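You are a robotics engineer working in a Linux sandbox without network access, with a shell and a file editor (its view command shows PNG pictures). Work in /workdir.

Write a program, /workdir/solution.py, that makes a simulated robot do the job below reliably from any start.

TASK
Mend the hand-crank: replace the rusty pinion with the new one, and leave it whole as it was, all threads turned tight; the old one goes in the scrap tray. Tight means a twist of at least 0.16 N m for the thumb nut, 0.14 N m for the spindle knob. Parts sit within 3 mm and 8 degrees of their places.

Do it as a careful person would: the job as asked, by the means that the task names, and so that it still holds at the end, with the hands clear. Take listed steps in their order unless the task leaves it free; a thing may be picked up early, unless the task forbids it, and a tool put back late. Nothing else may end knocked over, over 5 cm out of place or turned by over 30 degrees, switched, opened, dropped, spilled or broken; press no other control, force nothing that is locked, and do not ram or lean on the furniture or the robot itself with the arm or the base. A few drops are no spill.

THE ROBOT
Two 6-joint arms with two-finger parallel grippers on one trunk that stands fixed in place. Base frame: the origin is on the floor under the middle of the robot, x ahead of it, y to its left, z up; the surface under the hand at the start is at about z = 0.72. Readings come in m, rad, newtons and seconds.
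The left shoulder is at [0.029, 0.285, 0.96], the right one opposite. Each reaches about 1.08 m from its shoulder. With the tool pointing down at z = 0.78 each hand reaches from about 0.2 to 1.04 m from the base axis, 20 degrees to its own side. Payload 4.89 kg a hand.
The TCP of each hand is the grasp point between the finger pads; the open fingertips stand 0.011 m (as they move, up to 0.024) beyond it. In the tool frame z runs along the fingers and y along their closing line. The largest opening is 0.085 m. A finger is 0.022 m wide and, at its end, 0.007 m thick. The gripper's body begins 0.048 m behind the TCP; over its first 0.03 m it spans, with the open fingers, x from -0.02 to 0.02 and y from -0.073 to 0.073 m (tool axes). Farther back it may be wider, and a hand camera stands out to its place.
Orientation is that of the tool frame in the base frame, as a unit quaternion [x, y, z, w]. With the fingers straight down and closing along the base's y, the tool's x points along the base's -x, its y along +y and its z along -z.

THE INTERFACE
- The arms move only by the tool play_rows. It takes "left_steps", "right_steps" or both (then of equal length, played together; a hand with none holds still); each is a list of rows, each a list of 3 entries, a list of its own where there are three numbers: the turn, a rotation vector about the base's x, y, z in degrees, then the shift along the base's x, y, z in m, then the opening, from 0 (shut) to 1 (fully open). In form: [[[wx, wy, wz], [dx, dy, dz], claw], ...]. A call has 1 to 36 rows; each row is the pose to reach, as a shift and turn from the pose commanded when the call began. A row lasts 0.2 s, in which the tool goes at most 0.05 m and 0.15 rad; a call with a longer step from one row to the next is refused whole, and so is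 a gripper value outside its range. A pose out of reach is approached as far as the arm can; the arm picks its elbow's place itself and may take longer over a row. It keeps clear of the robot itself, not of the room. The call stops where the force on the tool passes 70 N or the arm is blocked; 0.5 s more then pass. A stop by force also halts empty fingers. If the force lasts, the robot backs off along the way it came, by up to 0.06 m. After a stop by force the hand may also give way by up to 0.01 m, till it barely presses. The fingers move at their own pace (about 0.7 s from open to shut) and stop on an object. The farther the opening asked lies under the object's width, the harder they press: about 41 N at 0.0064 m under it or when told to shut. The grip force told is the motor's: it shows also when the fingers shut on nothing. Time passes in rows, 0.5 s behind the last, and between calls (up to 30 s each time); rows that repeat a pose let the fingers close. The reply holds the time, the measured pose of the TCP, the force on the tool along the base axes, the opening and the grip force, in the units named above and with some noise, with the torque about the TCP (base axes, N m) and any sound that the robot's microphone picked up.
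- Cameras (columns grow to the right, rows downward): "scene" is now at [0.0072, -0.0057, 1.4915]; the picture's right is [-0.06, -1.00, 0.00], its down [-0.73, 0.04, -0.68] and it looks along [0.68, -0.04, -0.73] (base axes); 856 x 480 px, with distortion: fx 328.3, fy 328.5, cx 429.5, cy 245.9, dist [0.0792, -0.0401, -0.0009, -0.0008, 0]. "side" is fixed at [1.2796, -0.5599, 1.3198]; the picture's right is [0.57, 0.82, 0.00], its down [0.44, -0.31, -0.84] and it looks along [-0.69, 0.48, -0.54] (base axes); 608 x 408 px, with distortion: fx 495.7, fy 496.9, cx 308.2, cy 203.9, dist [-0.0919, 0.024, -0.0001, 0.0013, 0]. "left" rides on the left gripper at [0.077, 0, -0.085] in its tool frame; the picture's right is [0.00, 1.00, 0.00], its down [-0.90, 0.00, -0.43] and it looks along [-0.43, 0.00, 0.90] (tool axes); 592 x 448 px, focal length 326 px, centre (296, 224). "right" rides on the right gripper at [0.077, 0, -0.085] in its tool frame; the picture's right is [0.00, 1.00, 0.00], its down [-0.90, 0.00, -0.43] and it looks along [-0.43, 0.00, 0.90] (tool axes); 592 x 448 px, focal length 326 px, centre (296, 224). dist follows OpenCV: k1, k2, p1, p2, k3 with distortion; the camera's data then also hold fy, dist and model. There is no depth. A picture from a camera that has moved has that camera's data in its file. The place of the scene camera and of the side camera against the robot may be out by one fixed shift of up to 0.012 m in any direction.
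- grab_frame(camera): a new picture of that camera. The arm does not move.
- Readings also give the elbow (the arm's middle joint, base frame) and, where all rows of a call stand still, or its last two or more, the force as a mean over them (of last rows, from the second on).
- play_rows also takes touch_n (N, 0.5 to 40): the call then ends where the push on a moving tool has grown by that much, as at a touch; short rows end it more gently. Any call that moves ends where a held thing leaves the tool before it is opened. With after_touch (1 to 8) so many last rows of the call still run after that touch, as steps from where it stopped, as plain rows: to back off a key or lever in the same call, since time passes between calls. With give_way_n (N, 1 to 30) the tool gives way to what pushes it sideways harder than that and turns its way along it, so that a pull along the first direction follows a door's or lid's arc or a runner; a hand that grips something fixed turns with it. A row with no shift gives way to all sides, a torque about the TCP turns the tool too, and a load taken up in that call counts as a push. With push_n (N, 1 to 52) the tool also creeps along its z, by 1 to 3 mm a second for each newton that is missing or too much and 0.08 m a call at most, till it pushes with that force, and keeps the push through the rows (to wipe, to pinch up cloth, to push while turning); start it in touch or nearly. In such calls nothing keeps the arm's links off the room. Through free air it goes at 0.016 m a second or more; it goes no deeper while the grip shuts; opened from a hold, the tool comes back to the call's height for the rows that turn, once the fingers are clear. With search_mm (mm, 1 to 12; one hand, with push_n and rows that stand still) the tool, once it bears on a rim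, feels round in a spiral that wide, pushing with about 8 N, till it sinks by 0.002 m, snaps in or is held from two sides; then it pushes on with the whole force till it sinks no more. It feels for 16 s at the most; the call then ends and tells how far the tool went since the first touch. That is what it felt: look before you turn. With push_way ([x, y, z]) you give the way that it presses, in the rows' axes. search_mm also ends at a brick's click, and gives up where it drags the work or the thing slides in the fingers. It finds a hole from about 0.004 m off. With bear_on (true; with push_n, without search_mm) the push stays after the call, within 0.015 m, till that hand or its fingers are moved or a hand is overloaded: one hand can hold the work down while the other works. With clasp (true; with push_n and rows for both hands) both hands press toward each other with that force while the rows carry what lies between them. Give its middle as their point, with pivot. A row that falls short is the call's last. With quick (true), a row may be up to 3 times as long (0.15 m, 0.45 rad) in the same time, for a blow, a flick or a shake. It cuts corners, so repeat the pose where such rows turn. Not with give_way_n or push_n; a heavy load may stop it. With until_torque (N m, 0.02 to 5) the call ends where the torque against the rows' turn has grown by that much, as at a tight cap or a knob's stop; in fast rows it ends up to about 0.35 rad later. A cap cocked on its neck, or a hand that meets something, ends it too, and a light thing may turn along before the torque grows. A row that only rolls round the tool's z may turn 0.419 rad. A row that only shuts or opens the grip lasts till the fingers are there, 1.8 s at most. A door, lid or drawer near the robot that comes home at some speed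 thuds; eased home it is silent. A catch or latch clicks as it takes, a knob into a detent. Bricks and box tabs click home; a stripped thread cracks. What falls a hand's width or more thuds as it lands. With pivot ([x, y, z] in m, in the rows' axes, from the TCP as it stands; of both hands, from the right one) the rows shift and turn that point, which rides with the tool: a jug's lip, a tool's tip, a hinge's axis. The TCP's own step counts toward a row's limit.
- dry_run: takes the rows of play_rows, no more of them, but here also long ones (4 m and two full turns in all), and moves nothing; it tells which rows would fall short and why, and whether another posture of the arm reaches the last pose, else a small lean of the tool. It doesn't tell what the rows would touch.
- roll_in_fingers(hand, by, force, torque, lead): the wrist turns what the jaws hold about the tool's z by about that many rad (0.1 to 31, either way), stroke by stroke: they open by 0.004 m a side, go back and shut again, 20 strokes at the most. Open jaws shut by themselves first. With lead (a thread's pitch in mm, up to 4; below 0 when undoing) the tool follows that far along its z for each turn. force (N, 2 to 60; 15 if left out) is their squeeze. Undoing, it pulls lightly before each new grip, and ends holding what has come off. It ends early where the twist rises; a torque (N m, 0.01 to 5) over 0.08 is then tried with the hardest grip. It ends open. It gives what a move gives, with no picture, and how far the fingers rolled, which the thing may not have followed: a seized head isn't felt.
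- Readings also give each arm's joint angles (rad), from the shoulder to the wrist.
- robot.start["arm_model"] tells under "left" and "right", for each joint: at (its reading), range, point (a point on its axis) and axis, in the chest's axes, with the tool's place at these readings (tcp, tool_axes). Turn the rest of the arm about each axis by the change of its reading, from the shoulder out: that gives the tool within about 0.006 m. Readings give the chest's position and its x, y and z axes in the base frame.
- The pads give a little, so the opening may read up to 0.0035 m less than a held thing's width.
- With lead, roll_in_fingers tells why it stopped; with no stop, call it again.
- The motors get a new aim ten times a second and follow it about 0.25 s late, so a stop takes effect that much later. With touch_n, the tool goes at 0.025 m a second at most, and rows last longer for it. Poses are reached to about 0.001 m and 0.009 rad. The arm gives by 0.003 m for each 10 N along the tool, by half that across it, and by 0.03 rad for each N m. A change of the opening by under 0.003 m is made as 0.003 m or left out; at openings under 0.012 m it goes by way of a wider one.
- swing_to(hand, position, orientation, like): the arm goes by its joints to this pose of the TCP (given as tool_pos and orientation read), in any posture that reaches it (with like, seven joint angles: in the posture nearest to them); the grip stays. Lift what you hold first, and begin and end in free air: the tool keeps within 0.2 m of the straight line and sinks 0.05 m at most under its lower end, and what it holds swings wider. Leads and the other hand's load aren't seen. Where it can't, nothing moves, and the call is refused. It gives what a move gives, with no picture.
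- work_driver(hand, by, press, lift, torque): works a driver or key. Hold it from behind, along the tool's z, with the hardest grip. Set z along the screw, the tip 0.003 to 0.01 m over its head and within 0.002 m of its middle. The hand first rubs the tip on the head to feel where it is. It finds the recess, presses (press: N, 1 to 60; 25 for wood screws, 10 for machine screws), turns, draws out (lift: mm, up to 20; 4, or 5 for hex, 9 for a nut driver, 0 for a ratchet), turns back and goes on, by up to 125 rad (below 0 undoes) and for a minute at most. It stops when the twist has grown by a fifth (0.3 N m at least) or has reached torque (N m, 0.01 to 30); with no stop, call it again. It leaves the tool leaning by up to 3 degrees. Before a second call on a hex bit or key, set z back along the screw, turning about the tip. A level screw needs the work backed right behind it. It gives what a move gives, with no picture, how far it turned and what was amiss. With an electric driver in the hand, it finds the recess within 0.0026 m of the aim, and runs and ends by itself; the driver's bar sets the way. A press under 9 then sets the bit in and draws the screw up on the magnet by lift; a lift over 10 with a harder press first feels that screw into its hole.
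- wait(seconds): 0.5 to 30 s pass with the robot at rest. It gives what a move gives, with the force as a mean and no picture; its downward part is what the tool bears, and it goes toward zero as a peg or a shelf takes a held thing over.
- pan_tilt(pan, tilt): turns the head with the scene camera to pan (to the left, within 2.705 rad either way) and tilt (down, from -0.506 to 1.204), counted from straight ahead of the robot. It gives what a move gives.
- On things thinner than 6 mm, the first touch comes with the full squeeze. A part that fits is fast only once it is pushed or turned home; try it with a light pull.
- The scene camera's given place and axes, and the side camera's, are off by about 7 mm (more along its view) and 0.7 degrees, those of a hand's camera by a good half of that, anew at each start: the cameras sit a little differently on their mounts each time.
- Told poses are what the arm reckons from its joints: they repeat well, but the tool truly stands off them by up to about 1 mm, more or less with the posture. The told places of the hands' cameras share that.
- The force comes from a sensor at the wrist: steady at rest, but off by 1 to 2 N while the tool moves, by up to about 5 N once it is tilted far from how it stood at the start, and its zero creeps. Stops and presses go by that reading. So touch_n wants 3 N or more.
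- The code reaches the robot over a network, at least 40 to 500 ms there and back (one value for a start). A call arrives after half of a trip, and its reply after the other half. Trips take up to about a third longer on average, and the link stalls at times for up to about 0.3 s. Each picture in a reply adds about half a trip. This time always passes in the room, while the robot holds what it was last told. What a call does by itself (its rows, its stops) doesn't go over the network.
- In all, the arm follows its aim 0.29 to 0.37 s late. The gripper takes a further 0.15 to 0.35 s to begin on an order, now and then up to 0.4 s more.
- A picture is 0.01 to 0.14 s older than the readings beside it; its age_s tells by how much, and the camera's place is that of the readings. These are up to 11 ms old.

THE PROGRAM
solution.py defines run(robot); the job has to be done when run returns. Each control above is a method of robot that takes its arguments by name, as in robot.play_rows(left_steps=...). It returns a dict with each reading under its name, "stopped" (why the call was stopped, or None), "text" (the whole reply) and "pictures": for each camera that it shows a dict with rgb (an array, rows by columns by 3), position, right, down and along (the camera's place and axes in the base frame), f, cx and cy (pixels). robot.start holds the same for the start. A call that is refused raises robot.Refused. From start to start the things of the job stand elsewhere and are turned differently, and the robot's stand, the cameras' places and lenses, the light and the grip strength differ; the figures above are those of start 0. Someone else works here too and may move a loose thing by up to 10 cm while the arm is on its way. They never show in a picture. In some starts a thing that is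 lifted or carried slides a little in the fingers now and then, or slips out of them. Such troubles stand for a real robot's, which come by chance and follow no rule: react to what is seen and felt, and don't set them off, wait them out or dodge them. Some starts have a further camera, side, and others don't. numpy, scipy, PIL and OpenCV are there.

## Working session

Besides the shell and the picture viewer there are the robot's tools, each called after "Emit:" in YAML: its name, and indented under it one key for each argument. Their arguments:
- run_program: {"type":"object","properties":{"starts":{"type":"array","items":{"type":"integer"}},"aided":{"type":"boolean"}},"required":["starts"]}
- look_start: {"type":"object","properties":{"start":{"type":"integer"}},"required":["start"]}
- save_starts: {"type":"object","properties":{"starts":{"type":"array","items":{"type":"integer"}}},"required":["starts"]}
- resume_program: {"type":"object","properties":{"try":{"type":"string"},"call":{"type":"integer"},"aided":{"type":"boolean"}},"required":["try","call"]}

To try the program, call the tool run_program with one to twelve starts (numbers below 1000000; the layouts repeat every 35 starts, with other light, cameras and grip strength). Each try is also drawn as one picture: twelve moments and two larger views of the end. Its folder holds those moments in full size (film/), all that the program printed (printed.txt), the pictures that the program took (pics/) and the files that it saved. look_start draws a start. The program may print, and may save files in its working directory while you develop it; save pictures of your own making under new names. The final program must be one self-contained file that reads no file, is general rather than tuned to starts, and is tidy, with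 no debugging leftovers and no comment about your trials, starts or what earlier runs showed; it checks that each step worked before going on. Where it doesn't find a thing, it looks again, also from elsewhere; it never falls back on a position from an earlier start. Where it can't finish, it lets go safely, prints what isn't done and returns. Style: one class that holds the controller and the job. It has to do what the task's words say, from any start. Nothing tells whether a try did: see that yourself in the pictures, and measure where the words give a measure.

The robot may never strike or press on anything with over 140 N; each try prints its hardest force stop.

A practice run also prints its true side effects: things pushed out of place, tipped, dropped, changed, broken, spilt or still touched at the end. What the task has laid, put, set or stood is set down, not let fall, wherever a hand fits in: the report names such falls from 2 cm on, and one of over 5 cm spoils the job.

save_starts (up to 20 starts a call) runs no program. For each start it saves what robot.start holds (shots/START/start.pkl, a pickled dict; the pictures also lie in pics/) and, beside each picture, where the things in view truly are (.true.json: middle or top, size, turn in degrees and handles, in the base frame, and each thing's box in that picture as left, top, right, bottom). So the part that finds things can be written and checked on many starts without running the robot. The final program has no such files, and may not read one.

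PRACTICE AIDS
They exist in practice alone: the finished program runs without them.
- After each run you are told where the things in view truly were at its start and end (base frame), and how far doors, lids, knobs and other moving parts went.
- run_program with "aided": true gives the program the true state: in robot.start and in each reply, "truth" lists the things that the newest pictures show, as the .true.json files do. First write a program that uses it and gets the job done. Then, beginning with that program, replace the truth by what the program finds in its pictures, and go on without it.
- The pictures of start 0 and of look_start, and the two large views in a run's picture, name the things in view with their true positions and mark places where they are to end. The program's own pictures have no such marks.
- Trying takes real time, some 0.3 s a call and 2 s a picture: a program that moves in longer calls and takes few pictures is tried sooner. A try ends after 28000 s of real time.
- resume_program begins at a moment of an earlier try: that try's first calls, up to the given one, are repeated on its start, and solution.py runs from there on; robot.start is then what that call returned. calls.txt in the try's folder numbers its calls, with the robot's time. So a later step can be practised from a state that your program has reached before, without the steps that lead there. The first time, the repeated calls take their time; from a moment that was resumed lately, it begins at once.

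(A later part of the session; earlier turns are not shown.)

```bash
        spot = self.free_spot(name, self.find_large('plate', self.crank()))
        if name in self.mounted:
            self.take_from_crank(name)
        else:
            self.pick_up(name)
        self.set_down(spot)

    def scrap(self, name):
        self.find_large('tray', TRAY)
        if name in self.mounted:
            self.take_from_crank(name)
        else:
            self.pick_up(name)
        tray, points = self.at['tray'], apply(self.in_hand, SHAPES[name][0][:, 0])
        heading, options = self.posture(tray).heading, []
        for tip in range(0, 56, 5):
            for aside in range(-60, 61, 15) if tip else (0,):
                hand = turn(z=heading + aside) @ turn(y=-tip) @ turn(z=0 if tip <= 15 else 90 * OUTWARD[self.side])
                load = apply(hand, points)
                hand = shift(*-load.mean(0)[:2], -load[:, 2].min()) @ hand
                options += [(tip / 25 + abs(aside) / 200 + np.hypot(x, y) * 20, shift(*apply(tray, (x, y, 0.004))) @ hand)
                            for x in (-0.024, -0.012, 0, 0.012, 0.024) for y in (-0.012, 0, 0.012)]
        self.set_down(self.choose(options, 0.03))

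    def put_on(self, name):
        piece = PARTS[name]
        if 'cover' not in self.mounted:
            self.travel(self.choose([(0, self.at['plate'] @ shift(z=0.14) @ turn(z=yaw)) for yaw in range(0, 360, 45)], WIDE_OPEN))
            self.set_gap(WIDE_OPEN)
            view = self.picture()
            self.follow_crank(view)
            self.follow_mounted([view], 'gear', (0.3, 0.3, 0, 0, 0, 3), (-3, 0, 3))
        self.pick_up(name)
        self.insert(name)
        if piece.pitch:
            self.tighten(name)
        self.release()
        self.set_gap(WIDE_OPEN)
        view = self.picture()
        self.mounted[name] = shift(*piece.seat[:3, 3]) @ turn(z=yaw_of(self.mounted[name]))
        self.follow_crank(view)
        self.follow_mounted([view], name, (0.3, 0.3, 3, 3, 3, 3 * piece.keyed), heights=np.arange(0, 0.012, 0.001))

    def attempt(self, step, *arguments):
        for _ in range(2):
            try:
                return step(*arguments)
            except (RuntimeError, self.robot.Refused) as trouble:
                print(trouble)
                raise

    def mend(self):
        steps = [(self.prepare,), (self.draw_near,), *[(self.take_off, name) for name in OVER_THE_PINION],
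                 (self.scrap, 'rusty pinion'), *[(self.put_on, name) for name in ('new pinion', *OVER_THE_PINION[::-1])]]
        for step in steps:
            self.attempt(*step)
        self.overview(self.at['plate'][:3, 3])


def run(robot):
    CrankMender(robot).mend()
E
sed -i 's/^from scipy.spatial import ConvexHull/from scipy.optimize import least_squares\nfrom scipy.spatial import ConvexHull, KDTree/' src/a_geom.py
cat > dev/spy.py <<'E'


# ======== development logging ========
import json, pickle, sys, time, traceback
_log = open('log.txt', 'w')
def log(*a): _log.write(' '.join(str(x) for x in a) + '\n'); _log.flush()
def ps(p): return '(%.1f %.1f %.1f y%.1f t%.1f)' % (*(p[:3, 3] * 1000), yaw_of(p), tilt_of(p))
_NAMES = {id(v): k for k, v in dict(BOARD=BOARD, LEAFLET=LEAFLET, TRAY=TRAY, PINION=PINION, COVER=COVER, ARM=ARM, KNOB=KNOB, NUT=NUT).items()}
_locate = locate
def locate(views, shape, poses, offsets, step, play):
    t = time.process_time(); r = _locate(views, shape, poses, offsets, step, play); f = sys._getframe(1)
    log('    locate', f.f_code.co_name, _NAMES.get(id(shape), f.f_locals.get('name', '')), ps(r[0]), 'q=%.2f' % r[1], 'd', ps(inv(poses[len(poses) // 2]) @ r[0]) if len(offsets) < 200 else '', '%.1fs' % (time.process_time() - t))
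    return r
TRUE = {'knob': ('spindle knob', (0, 0, .0075)), 'crank arm': ('crank arm', (0, .0295, .022)), 'rear nut': ('thumb nut', (0, 0, .006)), 'front nut': ('thumb nut', (0, 0, .006)), 'cover': ('gear cover', (.013, 0, .0145)),
        'rusty pinion': ('rusty pinion', (0, 0, .0115)), 'new pinion': ('new pinion', (0, 0, .0115)), 'plate': ('crank back plate', (0, 0, .042)), 'gear': ('large gear', (0, 0, .029)), 'tray': ('scrap tray', (0, 0, .011))}
class Spy(CrankMender):
    shots = []; notes = []
    def call(s, control, **k):
        try:
            return super().call(control, **k)
        finally:
            r = s.state
            if control != 'wait' or r['stopped'] or 'heard' in r['text']:
                f = sys._getframe(1); names = []
                while f and f.f_code.co_name not in ('attempt', 'mend', 'run'):
                    if f.f_code.co_name not in ('play', 'glide', 'call'): names.append(f.f_code.co_name)
                    f = f.f_back
                extra = [l[:150] for l in r['text'].split('\n') if not l.startswith(('left', 'right', 'clock', 'chest', 'head'))]
                log('  t%.0f %s %s F%s g%.1f/%.0f' % (r['clock'], '<'.join(names[:2]), ps(s.hand), s.reading('contact_force'), s.reading('finger_gap') * 1000, s.reading('grasp_force')), ' / '.join(e for e in extra if 'played' not in e or r['stopped']))
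    def picture(s, camera=None):
        grab = s.robot.grab_frame; got = {}
        class R:
            def __getattr__(_, n): return getattr(robot0, n)
            def grab_frame(_, **k): got.update(grab(**k)); return got
        robot0, s.robot = s.robot, R()
        try: v = super().picture(camera)
        finally: s.robot = robot0
        tr = got.get('truth') or []; out = []
        for n in [*s.at, *s.mounted] + ([s.held] if s.held else []):
            c = [t for t in tr if t['name'] == TRUE[n][0] and 'centre' in t]
            if not c: continue
            p = s.pose_of(n); m = apply(p, TRUE[n][1]); t = min(c, key=lambda t: norm(np.array(t['centre']) - m)); d = (np.array(t['centre']) - m) * 1000
            dy = wrap(t['yaw'] - yaw_of(p), 30 if 'pinion' in n else 180 if n == 'tray' else 360) * (n not in PARTS or PARTS[n].keyed)
            if np.abs(d).max() > (4 if n == 'tray' else 1.6) or abs(dy) > 2 or abs(t['tilt'] - tilt_of(p)) > 2 or n == s.held: out.append('%s%s dy%.0f tilt%d' % (n, np.round(d, 1), dy, t['tilt']))
        log('   PIC', len(s.shots), sys._getframe(1).f_code.co_name, '; '.join(out) if s.mount[s.side][0, 3] else '')
        s.shots.append(dict(by=sys._getframe(1).f_code.co_name, cam=v.camera.copy(), truth=tr, hand=s.hand, gap=s.reading('finger_gap'), vars=pickle.dumps({k: x for k, x in vars(s).items() if k not in ('robot', 'state', 'surroundings')})))
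        return v
    def attempt(s, step, *a):
        log('STEP', step.__name__, *a)
        def wrapped(*a):
            try: return step(*a)
            except Exception as e:
                log('TROUBLE', e); s.notes.append('t%.0f %s: %s' % (s.state['clock'], step.__name__, e)); raise
        return super().attempt(wrapped, *a)
def run(robot):
    m = Spy(robot); t = time.process_time(); w = time.time()
    try: m.mend()
    except Exception: log(traceback.format_exc()); print('CRASH', traceback.format_exc()[-200:])
    finally:
        pickle.dump(m.shots, open('shots.pkl', 'wb')); print('cpu %.0f' % (time.process_time() - t), m.notes)
E
cat > build.sh <<'E'
#!/bin/bash
cd /workdir; cat src/a_geom.py src/a_see.py src/b_shapes.py src/b_parts.py src/c_move.py src/d_look.py src/e_job.py > solution.py
[ "$1" = dev ] && cat dev/spy.py >> solution.py
[ -n "$2" ] && cat $2 >> solution.py
python3 -m py_compile solution.py && wc -l solution.py
E
chmod +x build.sh; ./build.sh dev
cat > dev/t_board.py <<'E'
exec(open('/workdir/dev/lib.py').read())
exec(''.join(open(f'/workdir/src/{f}.py').read() for f in('c_move','d_look','e_job')))
_l=locate
def locate(*a):
    global Q; r=_l(*a); Q=(r[1],len(a[3])); return r
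for s in range(40):
    d=pickle.load(open(f'shots/{s}/start.pkl','rb')); T=truth.load(s)
    R=SimpleNamespace(start=d,pan_tilt=lambda **k:d,wait=lambda **k:d,grab_frame=lambda **k:d); m=CrankMender(R); t=time.time()
    try: m.find_board()
    except RuntimeError as e: print(s,e)
    b=T.get('green felt board'); print(s,'%.2f'%Q[0],Q[1],((m.board[:2,3]-b['centre'][:2]).round(3),round(wrap(yaw_of(m.board)-b['yaw']),1)) if b else (m.board[:2,3].round(3),round(yaw_of(m.board))),'%.1f'%(time.time()-t),end=' | ')
E
python3 dev/t_board.py | sed 's/array//g; s/np.float64//g'
```

```text
1161 solution.py
0 0.84 1982 (([-0.009,  0.005]), (0.8)) 1.5 | 1 0.90 2137 (([ 0.029, -0.013]), (-0.3)) 1.5 | 2 0.88 2033 (([-0.022,  0.01 ]), (-0.1)) 1.4 | 3 0.91 2224 (([0.007, 0.003]), (-0.6)) 1.5 | 4 0.84 1885 (([0.891, 0.001]), -97) 1.3 | 5 0.90 1973 (([ 0.003, -0.018]), (0.7)) 1.3 | 6 0.88 2103 (([-0.01 , -0.014]), (-0.7)) 1.4 | 7 0.89 1899 (([-0.019,  0.   ]), (-0.3)) 1.3 | 8 0.91 2022 (([-0.003, -0.014]), (-0.5)) 1.3 | 9 0.91 2111 (([ 0.01 , -0.009]), (-0.5)) 1.4 | 10 0.88 2086 (([0.861, 0.159]), 5) 1.4 | 11 0.87 1851 (([ 0.773, -0.005]), -90) 1.2 | 12 0.82 1910 (([0.84 , 0.025]), 0) 1.3 | 13 0.86 1993 (([0.004, 0.   ]), (0.2)) 1.3 | 14 0.91 2099 (([ 0.796, -0.211]), -5) 1.4 | 15 0.86 2094 (([0.864, 0.097]), 5) 1.4 | 16 0.90 1958 (([0.783, 0.063]), -84) 1.3 | 17 0.90 2174 (([-0.003,  0.004]), (0.1)) 1.4 | 18 0.88 2042 (([ 0.753, -0.053]), -1) 1.5 | 19 0.85 2178 (([0.79 , 0.015]), -89) 1.6 | 20 0.90 1879 (([-0.005, -0.002]), (-0.2)) 1.4 | 21 0.89 2126 (([-0.013,  0.005]), (-0.3)) 1.5 | 22 0.88 2075 (([0.719, 0.052]), -88) 1.4 | 23 0.83 2064 (([ 0.872, -0.043]), 2) 1.4 | 24 0.87 2114 (([0.018, 0.004]), (0.7)) 1.5 | 25 0.80 2266 (([ 0.012, -0.002]), (0.5)) 1.6 | 26 0.88 2001 (([-0.014, -0.013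]), (-1.2)) 1.4 | 27 0.87 2066 (([0.001, 0.   ]), (0.2)) 1.4 | 28 0.87 2050 (([-0.017,  0.013]), (-0.4)) 1.4 | 29 0.87 2170 (([ 0.02 , -0.002]), (0.1)) 1.5 | 30 0.90 2121 (([0.004, 0.009]), (0.1)) 1.4 | 31 0.84 1835 (([ 0.806, -0.023]), 2) 1.2 | 32 0.87 2301 (([ 0.784, -0.041]), -88) 1.5 | 33 0.92 2042 (([ 0.73 , -0.121]), -4) 1.4 | 34 0.91 2068 (([0.003, 0.002]), (-0.4)) 1.4 | 35 0.88 2192 (([ 0.79 , -0.111]), -6) 1.4 | 36 0.89 1991 (([0.015, 0.002]), (0.5)) 1.3 | 37 0.86 2131 (([0.014, 0.003]), (-0.2)) 1.5 | 38 0.90 2109 (([ 0.002, -0.023]), (-1.2)) 1.4 | 39 0.87 1855 (([ 0.908, -0.002]), -96) 1.3 | 
```

```bash
cd /workdir && cat build.sh && wc -l src/*.py dev/*.py && cat src/a_geom.py src/a_see.py
```

```text
#!/bin/bash
cd /workdir; cat src/a_geom.py src/a_see.py src/b_shapes.py src/b_parts.py src/c_move.py src/d_look.py src/e_job.py > solution.py
[ "$1" = dev ] && cat dev/spy.py >> solution.py
[ -n "$2" ] && cat $2 >> solution.py
python3 -m py_compile solution.py && wc -l solution.py
  146 src/a_geom.py
  155 src/a_see.py
   43 src/b_parts.py
   49 src/b_shapes.py
  189 src/c_move.py
  237 src/d_look.py
  282 src/e_job.py
   50 dev/base.py
   27 dev/collect.py
   17 dev/dimdefs.py
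   42 dev/dims.py
   12 dev/e1.py
   16 dev/e10.py
   28 dev/e11.py
   16 dev/e2.py
   18 dev/e3.py
   28 dev/e4.py
   17 dev/e5.py
   39 dev/e6.py
   32 dev/e7.py
   37 dev/e8.py
   10 dev/e9.py
   46 dev/eng.py
   21 dev/lib.py
   60 dev/spy.py
   11 dev/t_board.py
   28 dev/t_cal.py
   19 dev/vis.py
 1675 total
"""Mend the hand-crank: take it apart, swap the rusty pinion for the new one, build it up again."""
from types import SimpleNamespace

import cv2
import numpy as np
from numpy.linalg import inv, norm
from scipy import ndimage
from scipy.optimize import least_squares
from scipy.spatial import ConvexHull, KDTree
from scipy.spatial.transform import Rotation

MM = 0.001
UP = np.array([0.0, 0.0, 1.0])


# ---- Poses: 4 x 4 matrices, lengths in metres, angles in degrees ----

def shift(x=0.0, y=0.0, z=0.0):
    pose = np.eye(4)
    pose[:3, 3] = x, y, z
    return pose


def turn(x=0.0, y=0.0, z=0.0):
    pose = np.eye(4)
    pose[:3, :3] = cv2.Rodrigues(np.radians([x, y, z]))[0]
    return pose


def apply(pose, points):
    return np.asarray(points) @ pose[:3, :3].T + pose[:3, 3]


def turn_of(pose):
    return Rotation.from_matrix(pose[:3, :3]).as_rotvec(degrees=True)


def yaw_of(pose):
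    return np.degrees(np.arctan2(pose[1, 0] - pose[0, 1], pose[0, 0] + pose[1, 1]))


def tilt_of(pose):
    return np.degrees(np.arccos(np.clip(pose[2, 2], -1, 1)))


def wrap(angle, period=360):
    return (angle + period / 2) % period - period / 2


def lean(towards, angle):
    """The turn that tips the vertical by angle towards a heading."""
    return turn(z=towards) @ turn(y=angle) @ turn(z=-towards)


def lattice(reach, step, heights=(0.0,)):
    """Offsets that fill a disc, at each of the heights."""
    line = np.arange(-round(reach / step), round(reach / step) + 1) * step
    points = np.stack(np.meshgrid(line, line, heights), -1).reshape(-1, 3)
    return points[norm(points[:, :2], axis=1) <= reach + step / 2]


# ---- Shapes: the edges a camera can see and the convex solids that hide them ----
# Outlines run anticlockwise and are given in mm. Each edge sample holds its place, its
# direction, the normal of its face and, on a curved wall, the normal of the next face.

def circle(radius, x=0.0, y=0.0, corners=32):
    angles = np.arange(corners) * 2 * np.pi / corners
    return np.c_[np.cos(angles), np.sin(angles)] * radius + (x, y)


def box(x0, x1, y0, y1):
    return np.array([(x0, y0), (x1, y0), (x1, y1), (x0, y1)], float)


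def hull(*outlines):
    points = np.vstack(outlines)
    return points[ConvexHull(points).vertices]


def around(outline, count):
    return [outline @ turn(z=360 * i / count)[:2, :2].T for i in range(count)]


def tooth(*profile):
    """A gear tooth along x from its (radius, half width) pairs."""
    flank = np.array(profile, float)
    return np.vstack([flank * (1, -1), flank[::-1]])


def rim(outline, z, facing=1, step=1.5):
    """The border of a flat face."""
    sides = np.roll(outline, -1, 0) - outline
    lengths = norm(sides, axis=1)
    ends = np.cumsum(lengths)
    count = round(ends[-1] / step)
    way = (np.arange(count) + 0.5) * ends[-1] / count
    side = np.searchsorted(ends, way)
    edges = np.zeros((count, 4, 3))
    edges[:, 1, :2] = sides[side] / lengths[side, None]
    edges[:, 0, :2] = (outline[side] + edges[:, 1, :2] * (way - ends[side] + lengths[side])[:, None]) * MM
    edges[:, 0, 2], edges[:, 2, 2] = z * MM, facing
    return edges, []


def wall_normals(outline):
    sides = np.roll(outline, -1, 0) - outline
    return np.c_[sides[:, 1], -sides[:, 0], np.zeros(len(sides))] / norm(sides, axis=1)[:, None]


def solid(outline, low, high):
    """A convex prism that only hides what lies behind it, as planes with the inside below zero."""
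    normals = wall_normals(outline)
    walls = np.c_[normals, -np.sum(normals[:, :2] * outline, 1) * MM]
    return np.zeros((0, 4, 3)), [np.vstack([walls, (0, 0, 1, -high * MM), (0, 0, -1, low * MM)])]


def prism(outline, low, high, step=1.5):
    """A convex prism with both of its rims and the contour of its wall."""
    normals = wall_normals(outline)
    wall = [[(*corner * MM, z * MM), UP, normals[i], normals[i - 1]]
            for i, corner in enumerate(outline) for z in np.arange(low + step, high - step / 2, step)]
    return join(solid(outline, low, high), rim(outline, high, 1, step), rim(outline, low, -1, step),
                (np.reshape(wall, (-1, 4, 3)), []))


def join(*shapes):
    return np.concatenate([edges for edges, _ in shapes]), [planes for _, solids in shapes for planes in solids]


def moved(pose, shape):
    edges = shape[0] @ pose[:3, :3].T
    edges[:, 0] += pose[:3, 3]
    return edges, [planes @ inv(pose) for planes in shape[1]]


def hidden(points, eye, solids, margin):
    """Which points have one of the solids, grown by the margin, between them and the eye."""
    covered = np.zeros(len(points), bool)
    for planes in solids:
        outside = points @ planes[:, :3].T + planes[:, 3] - margin
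        rate = (eye - points) @ planes[:, :3].T + 1e-12
        crossing = -outside / rate
        enters = np.where(rate < 0, crossing, 0).max(1, initial=0)
        covered |= enters < np.where(rate > 0, crossing, 1).min(1, initial=1)
    return covered


# ---- Matching shapes to pictures ----
# A play says how far a fit may move a pose along and about each of its own axes (mm, degrees).

FLAT = (5, 5, 0, 0, 0, 5)
FREE = (5, 5, 5, 15, 15, 10)


def make_view(shot, mount, screens):
    """A picture made ready for matching; screens are the solids that stand in front of the room."""
    rgb, focal, centre = shot['rgb'], shot['f'], np.array([shot['cx'], shot['cy']])
    if 'dist' in shot:
        lens, ideal = (np.array([[focal, 0, centre[0]], [0, fy, centre[1]], [0, 0, 1]]) for fy in (shot['fy'], focal))
        rgb = cv2.undistort(rgb, lens, np.asarray(shot['dist']), None, ideal)
    camera = shift(*shot['position'])
    camera[:3, :3] = Rotation.from_matrix(np.c_[shot['right'], shot['down'], shot['along']]).as_matrix()
    lab = cv2.GaussianBlur(cv2.cvtColor(rgb.astype(np.float32) / 255, cv2.COLOR_RGB2Lab), (0, 0), 0.6)
    across, down = (cv2.Scharr(lab, -1, *axis) / 32 for axis in ((1, 0), (0, 1)))
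    grain = np.dstack([(across ** 2 - down ** 2).sum(2), (2 * across * down).sum(2)])
    grain /= (across ** 2 + down ** 2).sum(2, keepdims=True) + 2
    return SimpleNamespace(rgb=rgb, lab=lab, grain=grain, focal=focal, centre=centre,
                           camera=camera @ mount, screens=screens)


def sample(image, pixels):
    pixels = np.atleast_3d(pixels.T).T.astype(np.float32)
    return cv2.remap(image, pixels[..., 0], pixels[..., 1], cv2.INTER_LINEAR)


def project(view, points):
    """Pixels of points in the base frame, and which of them the picture shows."""
    seen = apply(inv(view.camera), points)
    pixels = view.centre + view.focal * seen[:, :2] / np.maximum(seen[:, 2:], MM)
    inside = (pixels > 3).all(1) & (pixels < np.array(view.lab.shape[1::-1]) - 4).all(1)
    return pixels, inside & ~hidden(points, view.camera[:3, 3], view.screens, 1.5 * MM)


def cast(view, pixels, height):
    """Where the rays through pixels meet a level plane."""
    rays = np.c_[(pixels - view.centre) / view.focal, np.ones(len(pixels))] @ view.camera[:3, :3].T
    return view.camera[:3, 3] + rays * (height - view.camera[2, 3]) / np.minimum(rays[:, 2:], -0.01)


def facing_edges(view, shape, pose, most=None):
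    """The edges of a shape that it does not hide itself, in the base frame, with their weights."""
    edges, solids = shape
    eye = apply(inv(pose), view.camera[:3, 3])
    face, next_face = (np.sum(edges[:, i] * (eye - edges[:, 0]), 1) for i in (2, 3))
    kept = np.flatnonzero(face * next_face <= 0)
    kept = kept[::len(kept) // most + 1] if most else kept
    kept = kept[~hidden(edges[kept, 0], eye, solids, -0.15 * MM)]
    weights = np.where((face > 0) & (next_face == 0), 1, 0.3)
    return apply(pose, edges[kept, 0]), edges[kept, 1] @ pose[:3, :3].T, weights[kept]


def edge_pixels(view, points, directions):
    """Edge samples as the camera has them: place, pixel and the unit normal in the picture."""
    seen = apply(inv(view.camera), points)
    directions = directions @ view.camera[:3, :3]
    flat = seen[..., :2] / np.maximum(seen[..., 2:], MM)
    normals = (directions[:, :2] - flat * directions[:, 2:])[..., ::-1] * (-1, 1)
    return seen, view.centre + view.focal * flat, normals / (norm(normals, axis=-1, keepdims=True) + 1e-9)


def agreement(grain, pixels, normals):
    """1 where the picture has an edge with this normal, -1 where one crosses it, 0 where it has none."""
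    found = sample(grain, pixels)
    across, down = normals[..., 0], normals[..., 1]
    return found[..., 0] * (across ** 2 - down ** 2) + found[..., 1] * 2 * across * down


def match(views, shape, pose):
    """How well the views bear out a shape at a pose: about 0 by chance, 1 at best."""
    total = shown = whole = 0
    for view in views:
        points, directions, weights = facing_edges(view, shape, pose)
        whole += weights.sum()
        weights = weights * project(view, points)[1]
        shown += weights.sum()
        total += agreement(view.grain, *edge_pixels(view, points, directions)[1:])[0] @ weights
    return total / max(shown, 0.2 * whole)


def scan(views, shape, poses, offsets, step):
    """Each pose at its best offset, the likeliest first."""
    middle = offsets.mean(0)
    blurs = [0.4 * step * view.focal / norm(poses[0][:3, 3] + middle - view.camera[:3, 3]) for view in views]
    grains = [cv2.GaussianBlur(view.grain, (0, 0), blur) for view, blur in zip(views, blurs)]
    found = []
    for pose in poses:
        scores = 0
        for view, grain in zip(views, grains):
            points, directions, weights = facing_edges(view, shape, shift(*middle) @ pose, 160)
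            places = points + (offsets - middle)[:, None]
            scores += agreement(grain, *edge_pixels(view, places, directions)[1:]) @ weights / weights.sum()
        found.append((scores.max(), shift(*offsets[scores.argmax()]) @ pose))
    return [pose for _, pose in sorted(found, key=lambda entry: -entry[0])]


def nearest_edges(view, pixels, normals, reach):
    """How far along each normal the picture has its edge (pixels), and how sure that edge is."""
    steps = np.arange(-reach - 1.5, reach + 1.6, 0.5)
    lines = pixels[:, None] + normals[:, None] * steps[:, None]
    aside = normals[:, None, ::-1] * (0.8, -0.8)
    colour = sum(sample(view.lab, lines + k * aside) for k in (-1, 0, 1)) / 3
    change = norm(colour[:, 4:] + colour[:, 3:-1] - colour[:, 1:-3] - colour[:, :-4], axis=2) / 3
    steps, around_peak = steps[3:-3], np.stack([change[:, :-2], change[:, 1:-1], change[:, 2:]])
    before, peak, after = around_peak
    appeal = ((peak >= before) & (peak > after)) * peak / (peak + 6) * np.exp(-(steps / reach) ** 2)
    best = appeal.argmax(1)
    before, peak, after = around_peak[:, np.arange(len(best)), best]
    fine = 0.25 * np.clip((after - before) / (2 * peak - before - after + 1e-6), -1, 1)
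    return steps[best] + fine, (appeal.max(1) > 0) * peak ** 2 / (peak ** 2 + 9)


def fit(views, shape, pose, play, reaches=(4, 3, 3, 2, 2), camera_play=(0,) * 6):
    """Draw a shape onto the edges in the views; with camera_play the views' camera is moved too."""
    scale = np.r_[play, camera_play] * np.tile(np.repeat([MM, np.pi / 180], 3), 2)
    gone = np.zeros(12)
    for reach in reaches:
        stiffness, pull = np.eye(12), -gone
        for view in views:
            points, directions, weights = facing_edges(view, shape, pose)
            seen, pixels, normals = edge_pixels(view, points, directions)
            miss, sure = nearest_edges(view, pixels, normals, reach)
            weights = weights * project(view, points)[1] * sure / (1 + (miss / (0.45 * reach)) ** 2)
            depth = np.maximum(seen[:, 2:], MM)
            slope = view.focal / depth * np.c_[normals, -np.sum(normals * seen[:, :2] / depth, 1)]
            own = slope @ view.camera[:3, :3].T @ pose[:3, :3]
            rows = np.c_[own, np.cross(apply(inv(pose), points), own), -slope, -np.cross(seen, slope)] * scale
            stiffness += rows.T @ (rows * weights[:, None])
            pull = pull + rows.T @ (weights * miss)
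        change = np.linalg.solve(stiffness, pull)
        gone += change
        thing, camera = (shift(*part[:3]) @ turn(*np.degrees(part[3:])) for part in np.split(change * scale, 2))
        pose = pose @ thing
        for view in views:
            view.camera = view.camera @ camera
    return pose


def locate(views, shape, poses, offsets, step, play):
    """The best fit that can be had from any of the poses at any of the offsets, and its match."""
    nudge = np.degrees(step / 2 / norm(shape[0][:, 0, :2], axis=1).max()) * (play[5] > 0)
    found = []
    for pose in scan(views, shape, poses, offsets, step)[:6]:
        near = [pose @ turn(z=angle) for angle in {-nudge, 0, nudge}]
        pose = fit(views, shape, scan(views, shape, near, lattice(step, step / 4), step / 3)[0], play)
        found.append((pose, match(views, shape, pose)))
    return max(found, key=lambda entry: entry[1])


def greenness(lab):
    return -lab[..., 1] / (lab[..., 0] + 16)
```

```bash
cd /workdir && cat src/b_shapes.py src/b_parts.py src/c_move.py
```

```text
def fingers(gap):
    """The two fingers in the hand's frame: origin at the TCP, z up the tool, closing along y."""
    inner, tip = gap / 2 / MM, -tip_length(gap) / MM
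    finger = join(solid(box(-11, 11, inner, inner + 8), tip, tip + 38),
                  solid(box(-10, 10, inner, inner + 15), tip + 8, tip + 45),
                  solid(box(-19, 19, inner * 0.8, inner + 45), tip + 38, 70))
    return join(finger, moved(turn(z=180), finger))


def tip_length(gap):
    """How far the fingertips stand beyond the TCP."""
    return np.interp(gap, [0.028, 0.042, 0.060, 0.078, 0.085], [0.0240, 0.0222, 0.0189, 0.0136, 0.0108])


def peg(radius, x, low, high):
    return join(solid(circle(radius, x), low, high), rim(circle(radius, x), high))


# ---- The things of the job: each frame lies in the thing's underside, on its bore if it has one ----

SPINDLE, PIN, STUD = -13, 35, 71
BOARD_SIZE = np.array([0.350, 0.145])
BOARD = join(rim(box(-350, 350, -145, 145), 0, step=10), rim(box(-342, 342, -137, 137), 0, step=10))
LEAFLET_SHEET = shift(z=-0.007) @ turn(x=60)
LEAFLET = moved(LEAFLET_SHEET, rim(box(-210, 210, 0, 306), 0, step=10))
TRAY = join(rim(box(-55, 55, -42.5, 42.5), 22, step=3), rim(box(-52, 52, -39.5, 39.5), 22, step=6),
            solid(box(-55, 55, -42.5, 42.5), 0, 4))
PLATE = join(prism(box(-92.7, 92.7, -59.7, 59.7), 0, 10, 2),
             rim(hull(circle(46, SPINDLE), circle(20, 36)), 15.2, step=3),
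             peg(2.9, SPINDLE, 10, 84), peg(2.8, PIN, 10, 38.4),
             *[join(solid(circle(6, x), 10, 42), peg(2.1, x, 42, 55)) for x in (-STUD, STUD)])
GEAR = join(rim(np.vstack(around(tooth((33, 1.9), (35.7, 1.6), (37.8, 0.8)), 36)), 10),
            solid(circle(35), 0, 10), peg(10, 0, 10, 41.5), peg(6.9, 0, 41.5, 58))
PINION_TEETH = around(tooth((8.4, 1.45), (11.6, 1.45), (13.8, 0.65)), 12)
PINION = join(prism(circle(8.2), 0, 23, 1), rim(circle(4.3), 22.7, step=1), rim(circle(4.3), 0, -1, 1),
              rim(np.vstack(PINION_TEETH), 10, step=1), rim(np.vstack(PINION_TEETH), 0, -1, 1),
              *[solid(outline, 0, 10) for outline in PINION_TEETH])
COVER = join(prism(hull(circle(43.5), circle(19, PIN - SPINDLE)), 0, 28.8, 3),
             *[rim(petal, 29, step=2) for petal in around(circle(np.array([5.5, 2.65]), 26.5), 14)],
             *[rim(circle(radius), 29, step=4) for radius in (10.5, 14.6, 16.3, 36.6, 38.4)],
             *[peg(9.5, x - SPINDLE, 25, 28) for x in (-STUD, STUD)],
             solid(box(-STUD - SPINDLE, STUD - SPINDLE, -7.5, 7.5), 25, 28.5))
ARM = join(prism(circle(15.1), 0, 7.6), prism(circle(13.1), 7, 16.2), rim(circle(7.7), 16.2),
           prism(hull(circle(8.8), circle(6.8, 0, 67)), 0, 6.9), prism(circle(8.5, 0, 66), 26, 42, 3),
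           solid(circle(7, 0, 66), 7, 26))
KNOB = join(prism(circle(13.3), 0, 9.8, 1), peg(10.8, 0, 9.8, 14.7), rim(circle(4), 0, -1, 1))
NUT = join(prism(circle(11.15), 0, 11.9, 1), rim(circle(3.6), 11.9, step=1), rim(circle(3.6), 0, -1, 1))


def part(shape, seat, entry, grip, width, sides, pitch=0.0, keyed=True, hue=None):
    """seat: pose on the plate; entry: how far over the seat it meets its pin; grip: the hand's pose on it;
    width: between the fingers; sides: ways round to hold it; pitch: of its thread, in mm;
    keyed: whether its turn matters; hue: range of its colour's angle in the Lab plane."""
    return SimpleNamespace(shape=shape, seat=seat, entry=entry, grip=grip, width=width, sides=sides,
                           pitch=pitch, keyed=keyed, hue=hue)


def pinion(hue):
    return part(PINION, shift(PIN * MM, 0, 0.016) @ turn(z=15), 0.023, shift(z=0.037) @ turn(z=22.5),
                0.0165, 8, hue=hue)


def nut(x):
    return part(NUT, shift(x * MM, 0, 0.0448), 0.009, shift(z=0.026), 0.023, 8, 1.0, False, BRASS)


BRASS, RUST = (62, 115), (20, 62)
PARTS = {
    'knob': part(KNOB, shift(SPINDLE * MM, 0, 0.075), 0.007, shift(z=0.026), 0.0285, 8, 1.25, False),
    'crank arm': part(ARM, shift(SPINDLE * MM, 0, 0.058), 0.026, shift(0, 0.033, 0.0250) @ turn(z=90), 0.017, 1),
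    'rear nut': nut(-STUD),
    'front nut': nut(STUD),
    'cover': part(COVER, shift(SPINDLE * MM, 0, 0.016), 0.042, shift(0.029, 0, 0.019), 0.078, 1),
    'rusty pinion': pinion(RUST),
    'new pinion': pinion(BRASS),
}
SHAPES = {'plate': PLATE, 'gear': GEAR, 'tray': TRAY, **{name: PARTS[name].shape for name in PARTS}}
OVER_THE_PINION = ('knob', 'crank arm', 'rear nut', 'front nut', 'cover')
TIGHT, BREAK_LOOSE = 0.3, 0.5   # N m
SURE = 0.45                     # the match that counts as seen

# ---- The robot ----

OUTWARD = {'left': 1, 'right': -1}
ARM_LENGTH, WRIST, WRIST_BACK, WRIST_ASIDE = 0.817, 0.242, 0.100, 0.134
CAMERA = np.array([-0.077, 0.0, 0.085])
WIDE_OPEN = 0.085
PARK = np.array([0.45, 0.48, 1.12])
TABLE_HEIGHT, BOARD_HEIGHT = 0.72, 0.007
HOVER = 0.045


class CrankMender:
    """Sees the crank and its parts, moves one arm among them and does the repair.

    A step that goes wrong raises RuntimeError and is begun again from what can then be seen."""

    def __init__(self, robot):
        self.robot = robot
        self.state = robot.start
        self.side = 'right'
        chest = np.array(robot.start['chest position'])
        self.shoulder = {side: chest + robot.start['arm_model'][side]['point'][0] for side in OUTWARD}
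        self.opening = {side: WIDE_OPEN for side in OUTWARD}
        self.mount = {camera: np.eye(4) for camera in ('left', 'right', 'scene')}
        self.board = shift(z=TABLE_HEIGHT + BOARD_HEIGHT)
        self.surroundings = np.zeros((0, 3))
        self.at = {}            # loose things, in the base frame
        self.mounted = {}       # parts on the crank, in the plate's frame
        self.held = None
        self.in_hand = np.eye(4)
        self.failed = []        # hand poses that did not work out

    # ---- What is known ----

    def reading(self, name):
        return self.state[f'{self.side}_{name}']

    @property
    def hand(self):
        """The working hand's pose, with z up the tool and the camera on the -x side."""
        pose = shift(*self.reading('tool_pos'))
        pose[:3, :3] = Rotation.from_quat(self.reading('orientation')).as_matrix()
        return pose @ turn(y=180)

    @property
    def felt(self):
        return self.board[2, 3]

    def pose_of(self, name):
        if name == self.held:
            return self.hand @ self.in_hand
        return self.at['plate'] @ self.mounted[name] if name in self.mounted else self.at[name]

    def things(self, *without):
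        """All known things that are not in the hand, as one shape in the base frame."""
        return join(moved(self.board, BOARD), *[moved(self.pose_of(name), SHAPES[name])
                                                for name in (*self.at, *self.mounted) if name not in without])

    def crank(self):
        return join(PLATE, *[moved(seat, SHAPES[name]) for name, seat in self.mounted.items()])

    def on_crank(self, name):
        """The shape of one piece of the crank, with the other pieces in its way."""
        others = self.things(name, *(set(self.at) - {'plate'}))
        return SHAPES[name][0], SHAPES[name][1] + moved(inv(self.pose_of(name)), others)[1]

    # ---- Choosing poses ----

    def posture(self, hand, side=None):
        """The arm's heading, its wrist's roll, its spare reach and the middles of its outer links."""
        side = side or self.side
        wrist = apply(hand, WRIST * UP)
        way = wrist - self.shoulder[side]
        heading = np.arctan2(way[1], way[0]) + OUTWARD[side] * np.arcsin(WRIST_ASIDE / max(norm(way[:2]), 0.2))
        left = np.array([-np.sin(heading), np.cos(heading), 0])
        link = np.cross(left, hand[:3, 2])
        knuckle = wrist - WRIST_BACK * link / norm(link)
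        cuff = knuckle + OUTWARD[side] * WRIST_ASIDE * left
        back = self.shoulder[side] - cuff
        links = [wrist, knuckle, (knuckle + cuff) / 2, cuff + OUTWARD[side] * 0.02 * left,
                 cuff + 0.1 * back, cuff + 0.2 * back]
        return SimpleNamespace(heading=np.degrees(heading), spare=ARM_LENGTH - norm(back), links=np.array(links),
                               roll=np.degrees(np.arctan2(-link @ hand[:3, 1], link @ hand[:3, 0])))

    def strain(self, hand, gap, obstacles):
        """0 for a pose that suits the arm, more as room or reach get short, infinite where they fail."""
        arm = self.posture(hand)
        spare = min(arm.spare, self.posture(shift(z=HOVER) @ hand).spare)
        if spare < 0.006 or abs(arm.roll) > 165:
            return np.inf
        tip = -tip_length(gap)
        finger = np.array([(-0.006, 0.004, 0.005, 0.005), (0.006, 0.004, 0.005, 0.005), (0, 0.006, 0.022, 0.011),
                           (0, 0.012, 0.055, 0.020)]) + (0, gap / 2, tip, 0)
        balls = np.vstack([finger, finger * (1, -1, 1, 1), (0, 0, 0.088, 0.04), (0, 0, 0.16, 0.045), (*CAMERA, 0.03)])
        middles = np.vstack([apply(hand, balls[:, :3]), arm.links])
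        radii = np.r_[balls[:, 3], [0.055] * len(arm.links)]
        over_table = np.where(radii > 0.015, middles[:, 2] - self.felt, 1)
        room = np.min(np.minimum(obstacles.query(middles)[0], over_table) - radii)
        if room < 0:
            return np.inf
        tried = sum(norm(hand[:3, 3] - other[:3, 3]) < 0.02 and norm(turn_of(hand @ inv(other))) < 20
                    for other in self.failed)
        return 0.3 * (arm.roll / 180) ** 2 + max(1 - spare / 0.025, 0) + max(1 - room / 0.012, 0) + tried

    def choose(self, options, gap, *without):
        """Of (cost, hand pose) options, the pose whose cost and strain add up to the least."""
        obstacles = KDTree(np.vstack([self.things(*without)[0][len(BOARD[0]):, 0], self.surroundings, -UP]))
        least, best = np.inf, None
        for cost, hand in sorted(options, key=lambda option: option[0]):
            if cost >= least:
                break
            total = cost + self.strain(hand, gap, obstacles)
            if total < least:
                least, best = total, hand
        if best is None:
            raise RuntimeError('the hand has no room or reach there')
        return best

    # ---- Moving ----

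    def call(self, control, **arguments):
        """Use a control and tell why it stopped, if it did."""
        self.state = getattr(self.robot, control)(**arguments)
        stopped = self.state['stopped'] or ''
        if self.held and ('left the tool' in stopped or self.reading('finger_gap') < 0.006):
            name = self.give_up()
            raise RuntimeError(f'the {name} slipped out of the fingers')
        return stopped

    def play(self, rows, **options):
        claw = min(self.opening[self.side] / WIDE_OPEN, 1)
        steps = [[list(map(float, spin)), list(map(float, way)), float(claw)] for spin, way in rows]
        return self.call('play_rows', **{f'{self.side}_steps': steps}, **options)

    def set_gap(self, gap):
        self.opening[self.side] = gap
        self.play([(np.zeros(3), np.zeros(3))])

    def glide(self, goal, step=0.045, rest=0, **options):
        """Move straight to a pose, turning the wrist the way that stays within its range."""
        while True:
            start = self.hand
            first, last = (self.posture(pose).heading for pose in (start, goal))
            swing = last + wrap(yaw_of(goal) - last) - first - wrap(yaw_of(start) - first)
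            tip, way = turn_of(turn(z=-swing) @ goal @ inv(start)), goal[:3, 3] - start[:3, 3]
            count = int(max(norm(way) / step, (abs(swing) + norm(tip)) / 8)) + 1
            shares = np.arange(1, count + 1) / count
            shares = shares[shares * abs(swing) < 160][:32]
            rows = [(turn_of(turn(z=share * swing) @ turn(*share * tip)), share * way) for share in shares]
            stopped = self.play(rows + rows[-1:] * rest, **options)
            if stopped and not options:
                raise RuntimeError(f'the arm was stopped: {stopped}')
            if stopped or shares[-1] == 1:
                return stopped

    def settle(self, goal):
        """Take out the last tenths of a millimetre."""
        self.call('wait', seconds=0.5)
        for _ in range(3):
            error = inv(goal) @ self.hand
            if norm(error[:3, 3]) < 0.25 * MM and norm(turn_of(error)) < 0.25:
                return
            self.glide(goal, 0.004, rest=4)

    def feel(self, goal, step=0.0012, beyond=0.0):
        """Go down to a pose until something is touched; tell how far above the pose that was."""
        short = np.inf
        for force in (4, 6, 7, 8):
            stopped = self.glide(shift(z=-beyond) @ goal, step, touch_n=force)
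            before, short = short, self.hand[2, 3] - goal[2, 3]
            if not stopped or short < 0.0015 or before - short < MM:
                break
            self.glide(shift(z=0.003) @ self.hand)
        return short

    def travel(self, goal):
        """Rise clear of what lies on the way, cross over and come down to a pose in free air."""
        start, gap = self.hand, self.reading('finger_gap')
        load = np.array([(x, y * (gap / 2 + 0.008), -tip_length(gap)) for x in (-0.011, 0.011) for y in (-1, 1)])
        if self.held:
            load = np.vstack([load, apply(self.in_hand, SHAPES[self.held][0][:, 0])])
        points = self.things()[0][:, 0]
        path = KDTree(np.linspace(start[:2, 3], goal[:2, 3], 40))
        below = points[path.query(points[:, :2])[0] < norm(load[:, :2], axis=1).max() + 0.025, 2]
        lowest = min((load @ pose[2, :3]).min() for pose in (start, goal))
        height = below.max(initial=self.felt + 0.018) + 0.012 - lowest
        stages = [shift(z=max(height - pose[2, 3], 0)) @ pose for pose in (start, goal)] + [goal]
        for before, stage in zip([start] + stages, stages):
            if not np.allclose(before, stage):
                self.glide(stage, 0.015 if self.held else 0.045)

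    def rise(self, height=HOVER):
        self.glide(shift(z=height) @ self.hand, 0.008)

    def park(self):
        """Take the arm up and out to its own side."""
        self.glide(shift(z=max(PARK[2] - self.hand[2, 3], 0)) @ self.hand)
        self.glide(shift(*PARK * (1, OUTWARD[self.side], 1)))
```

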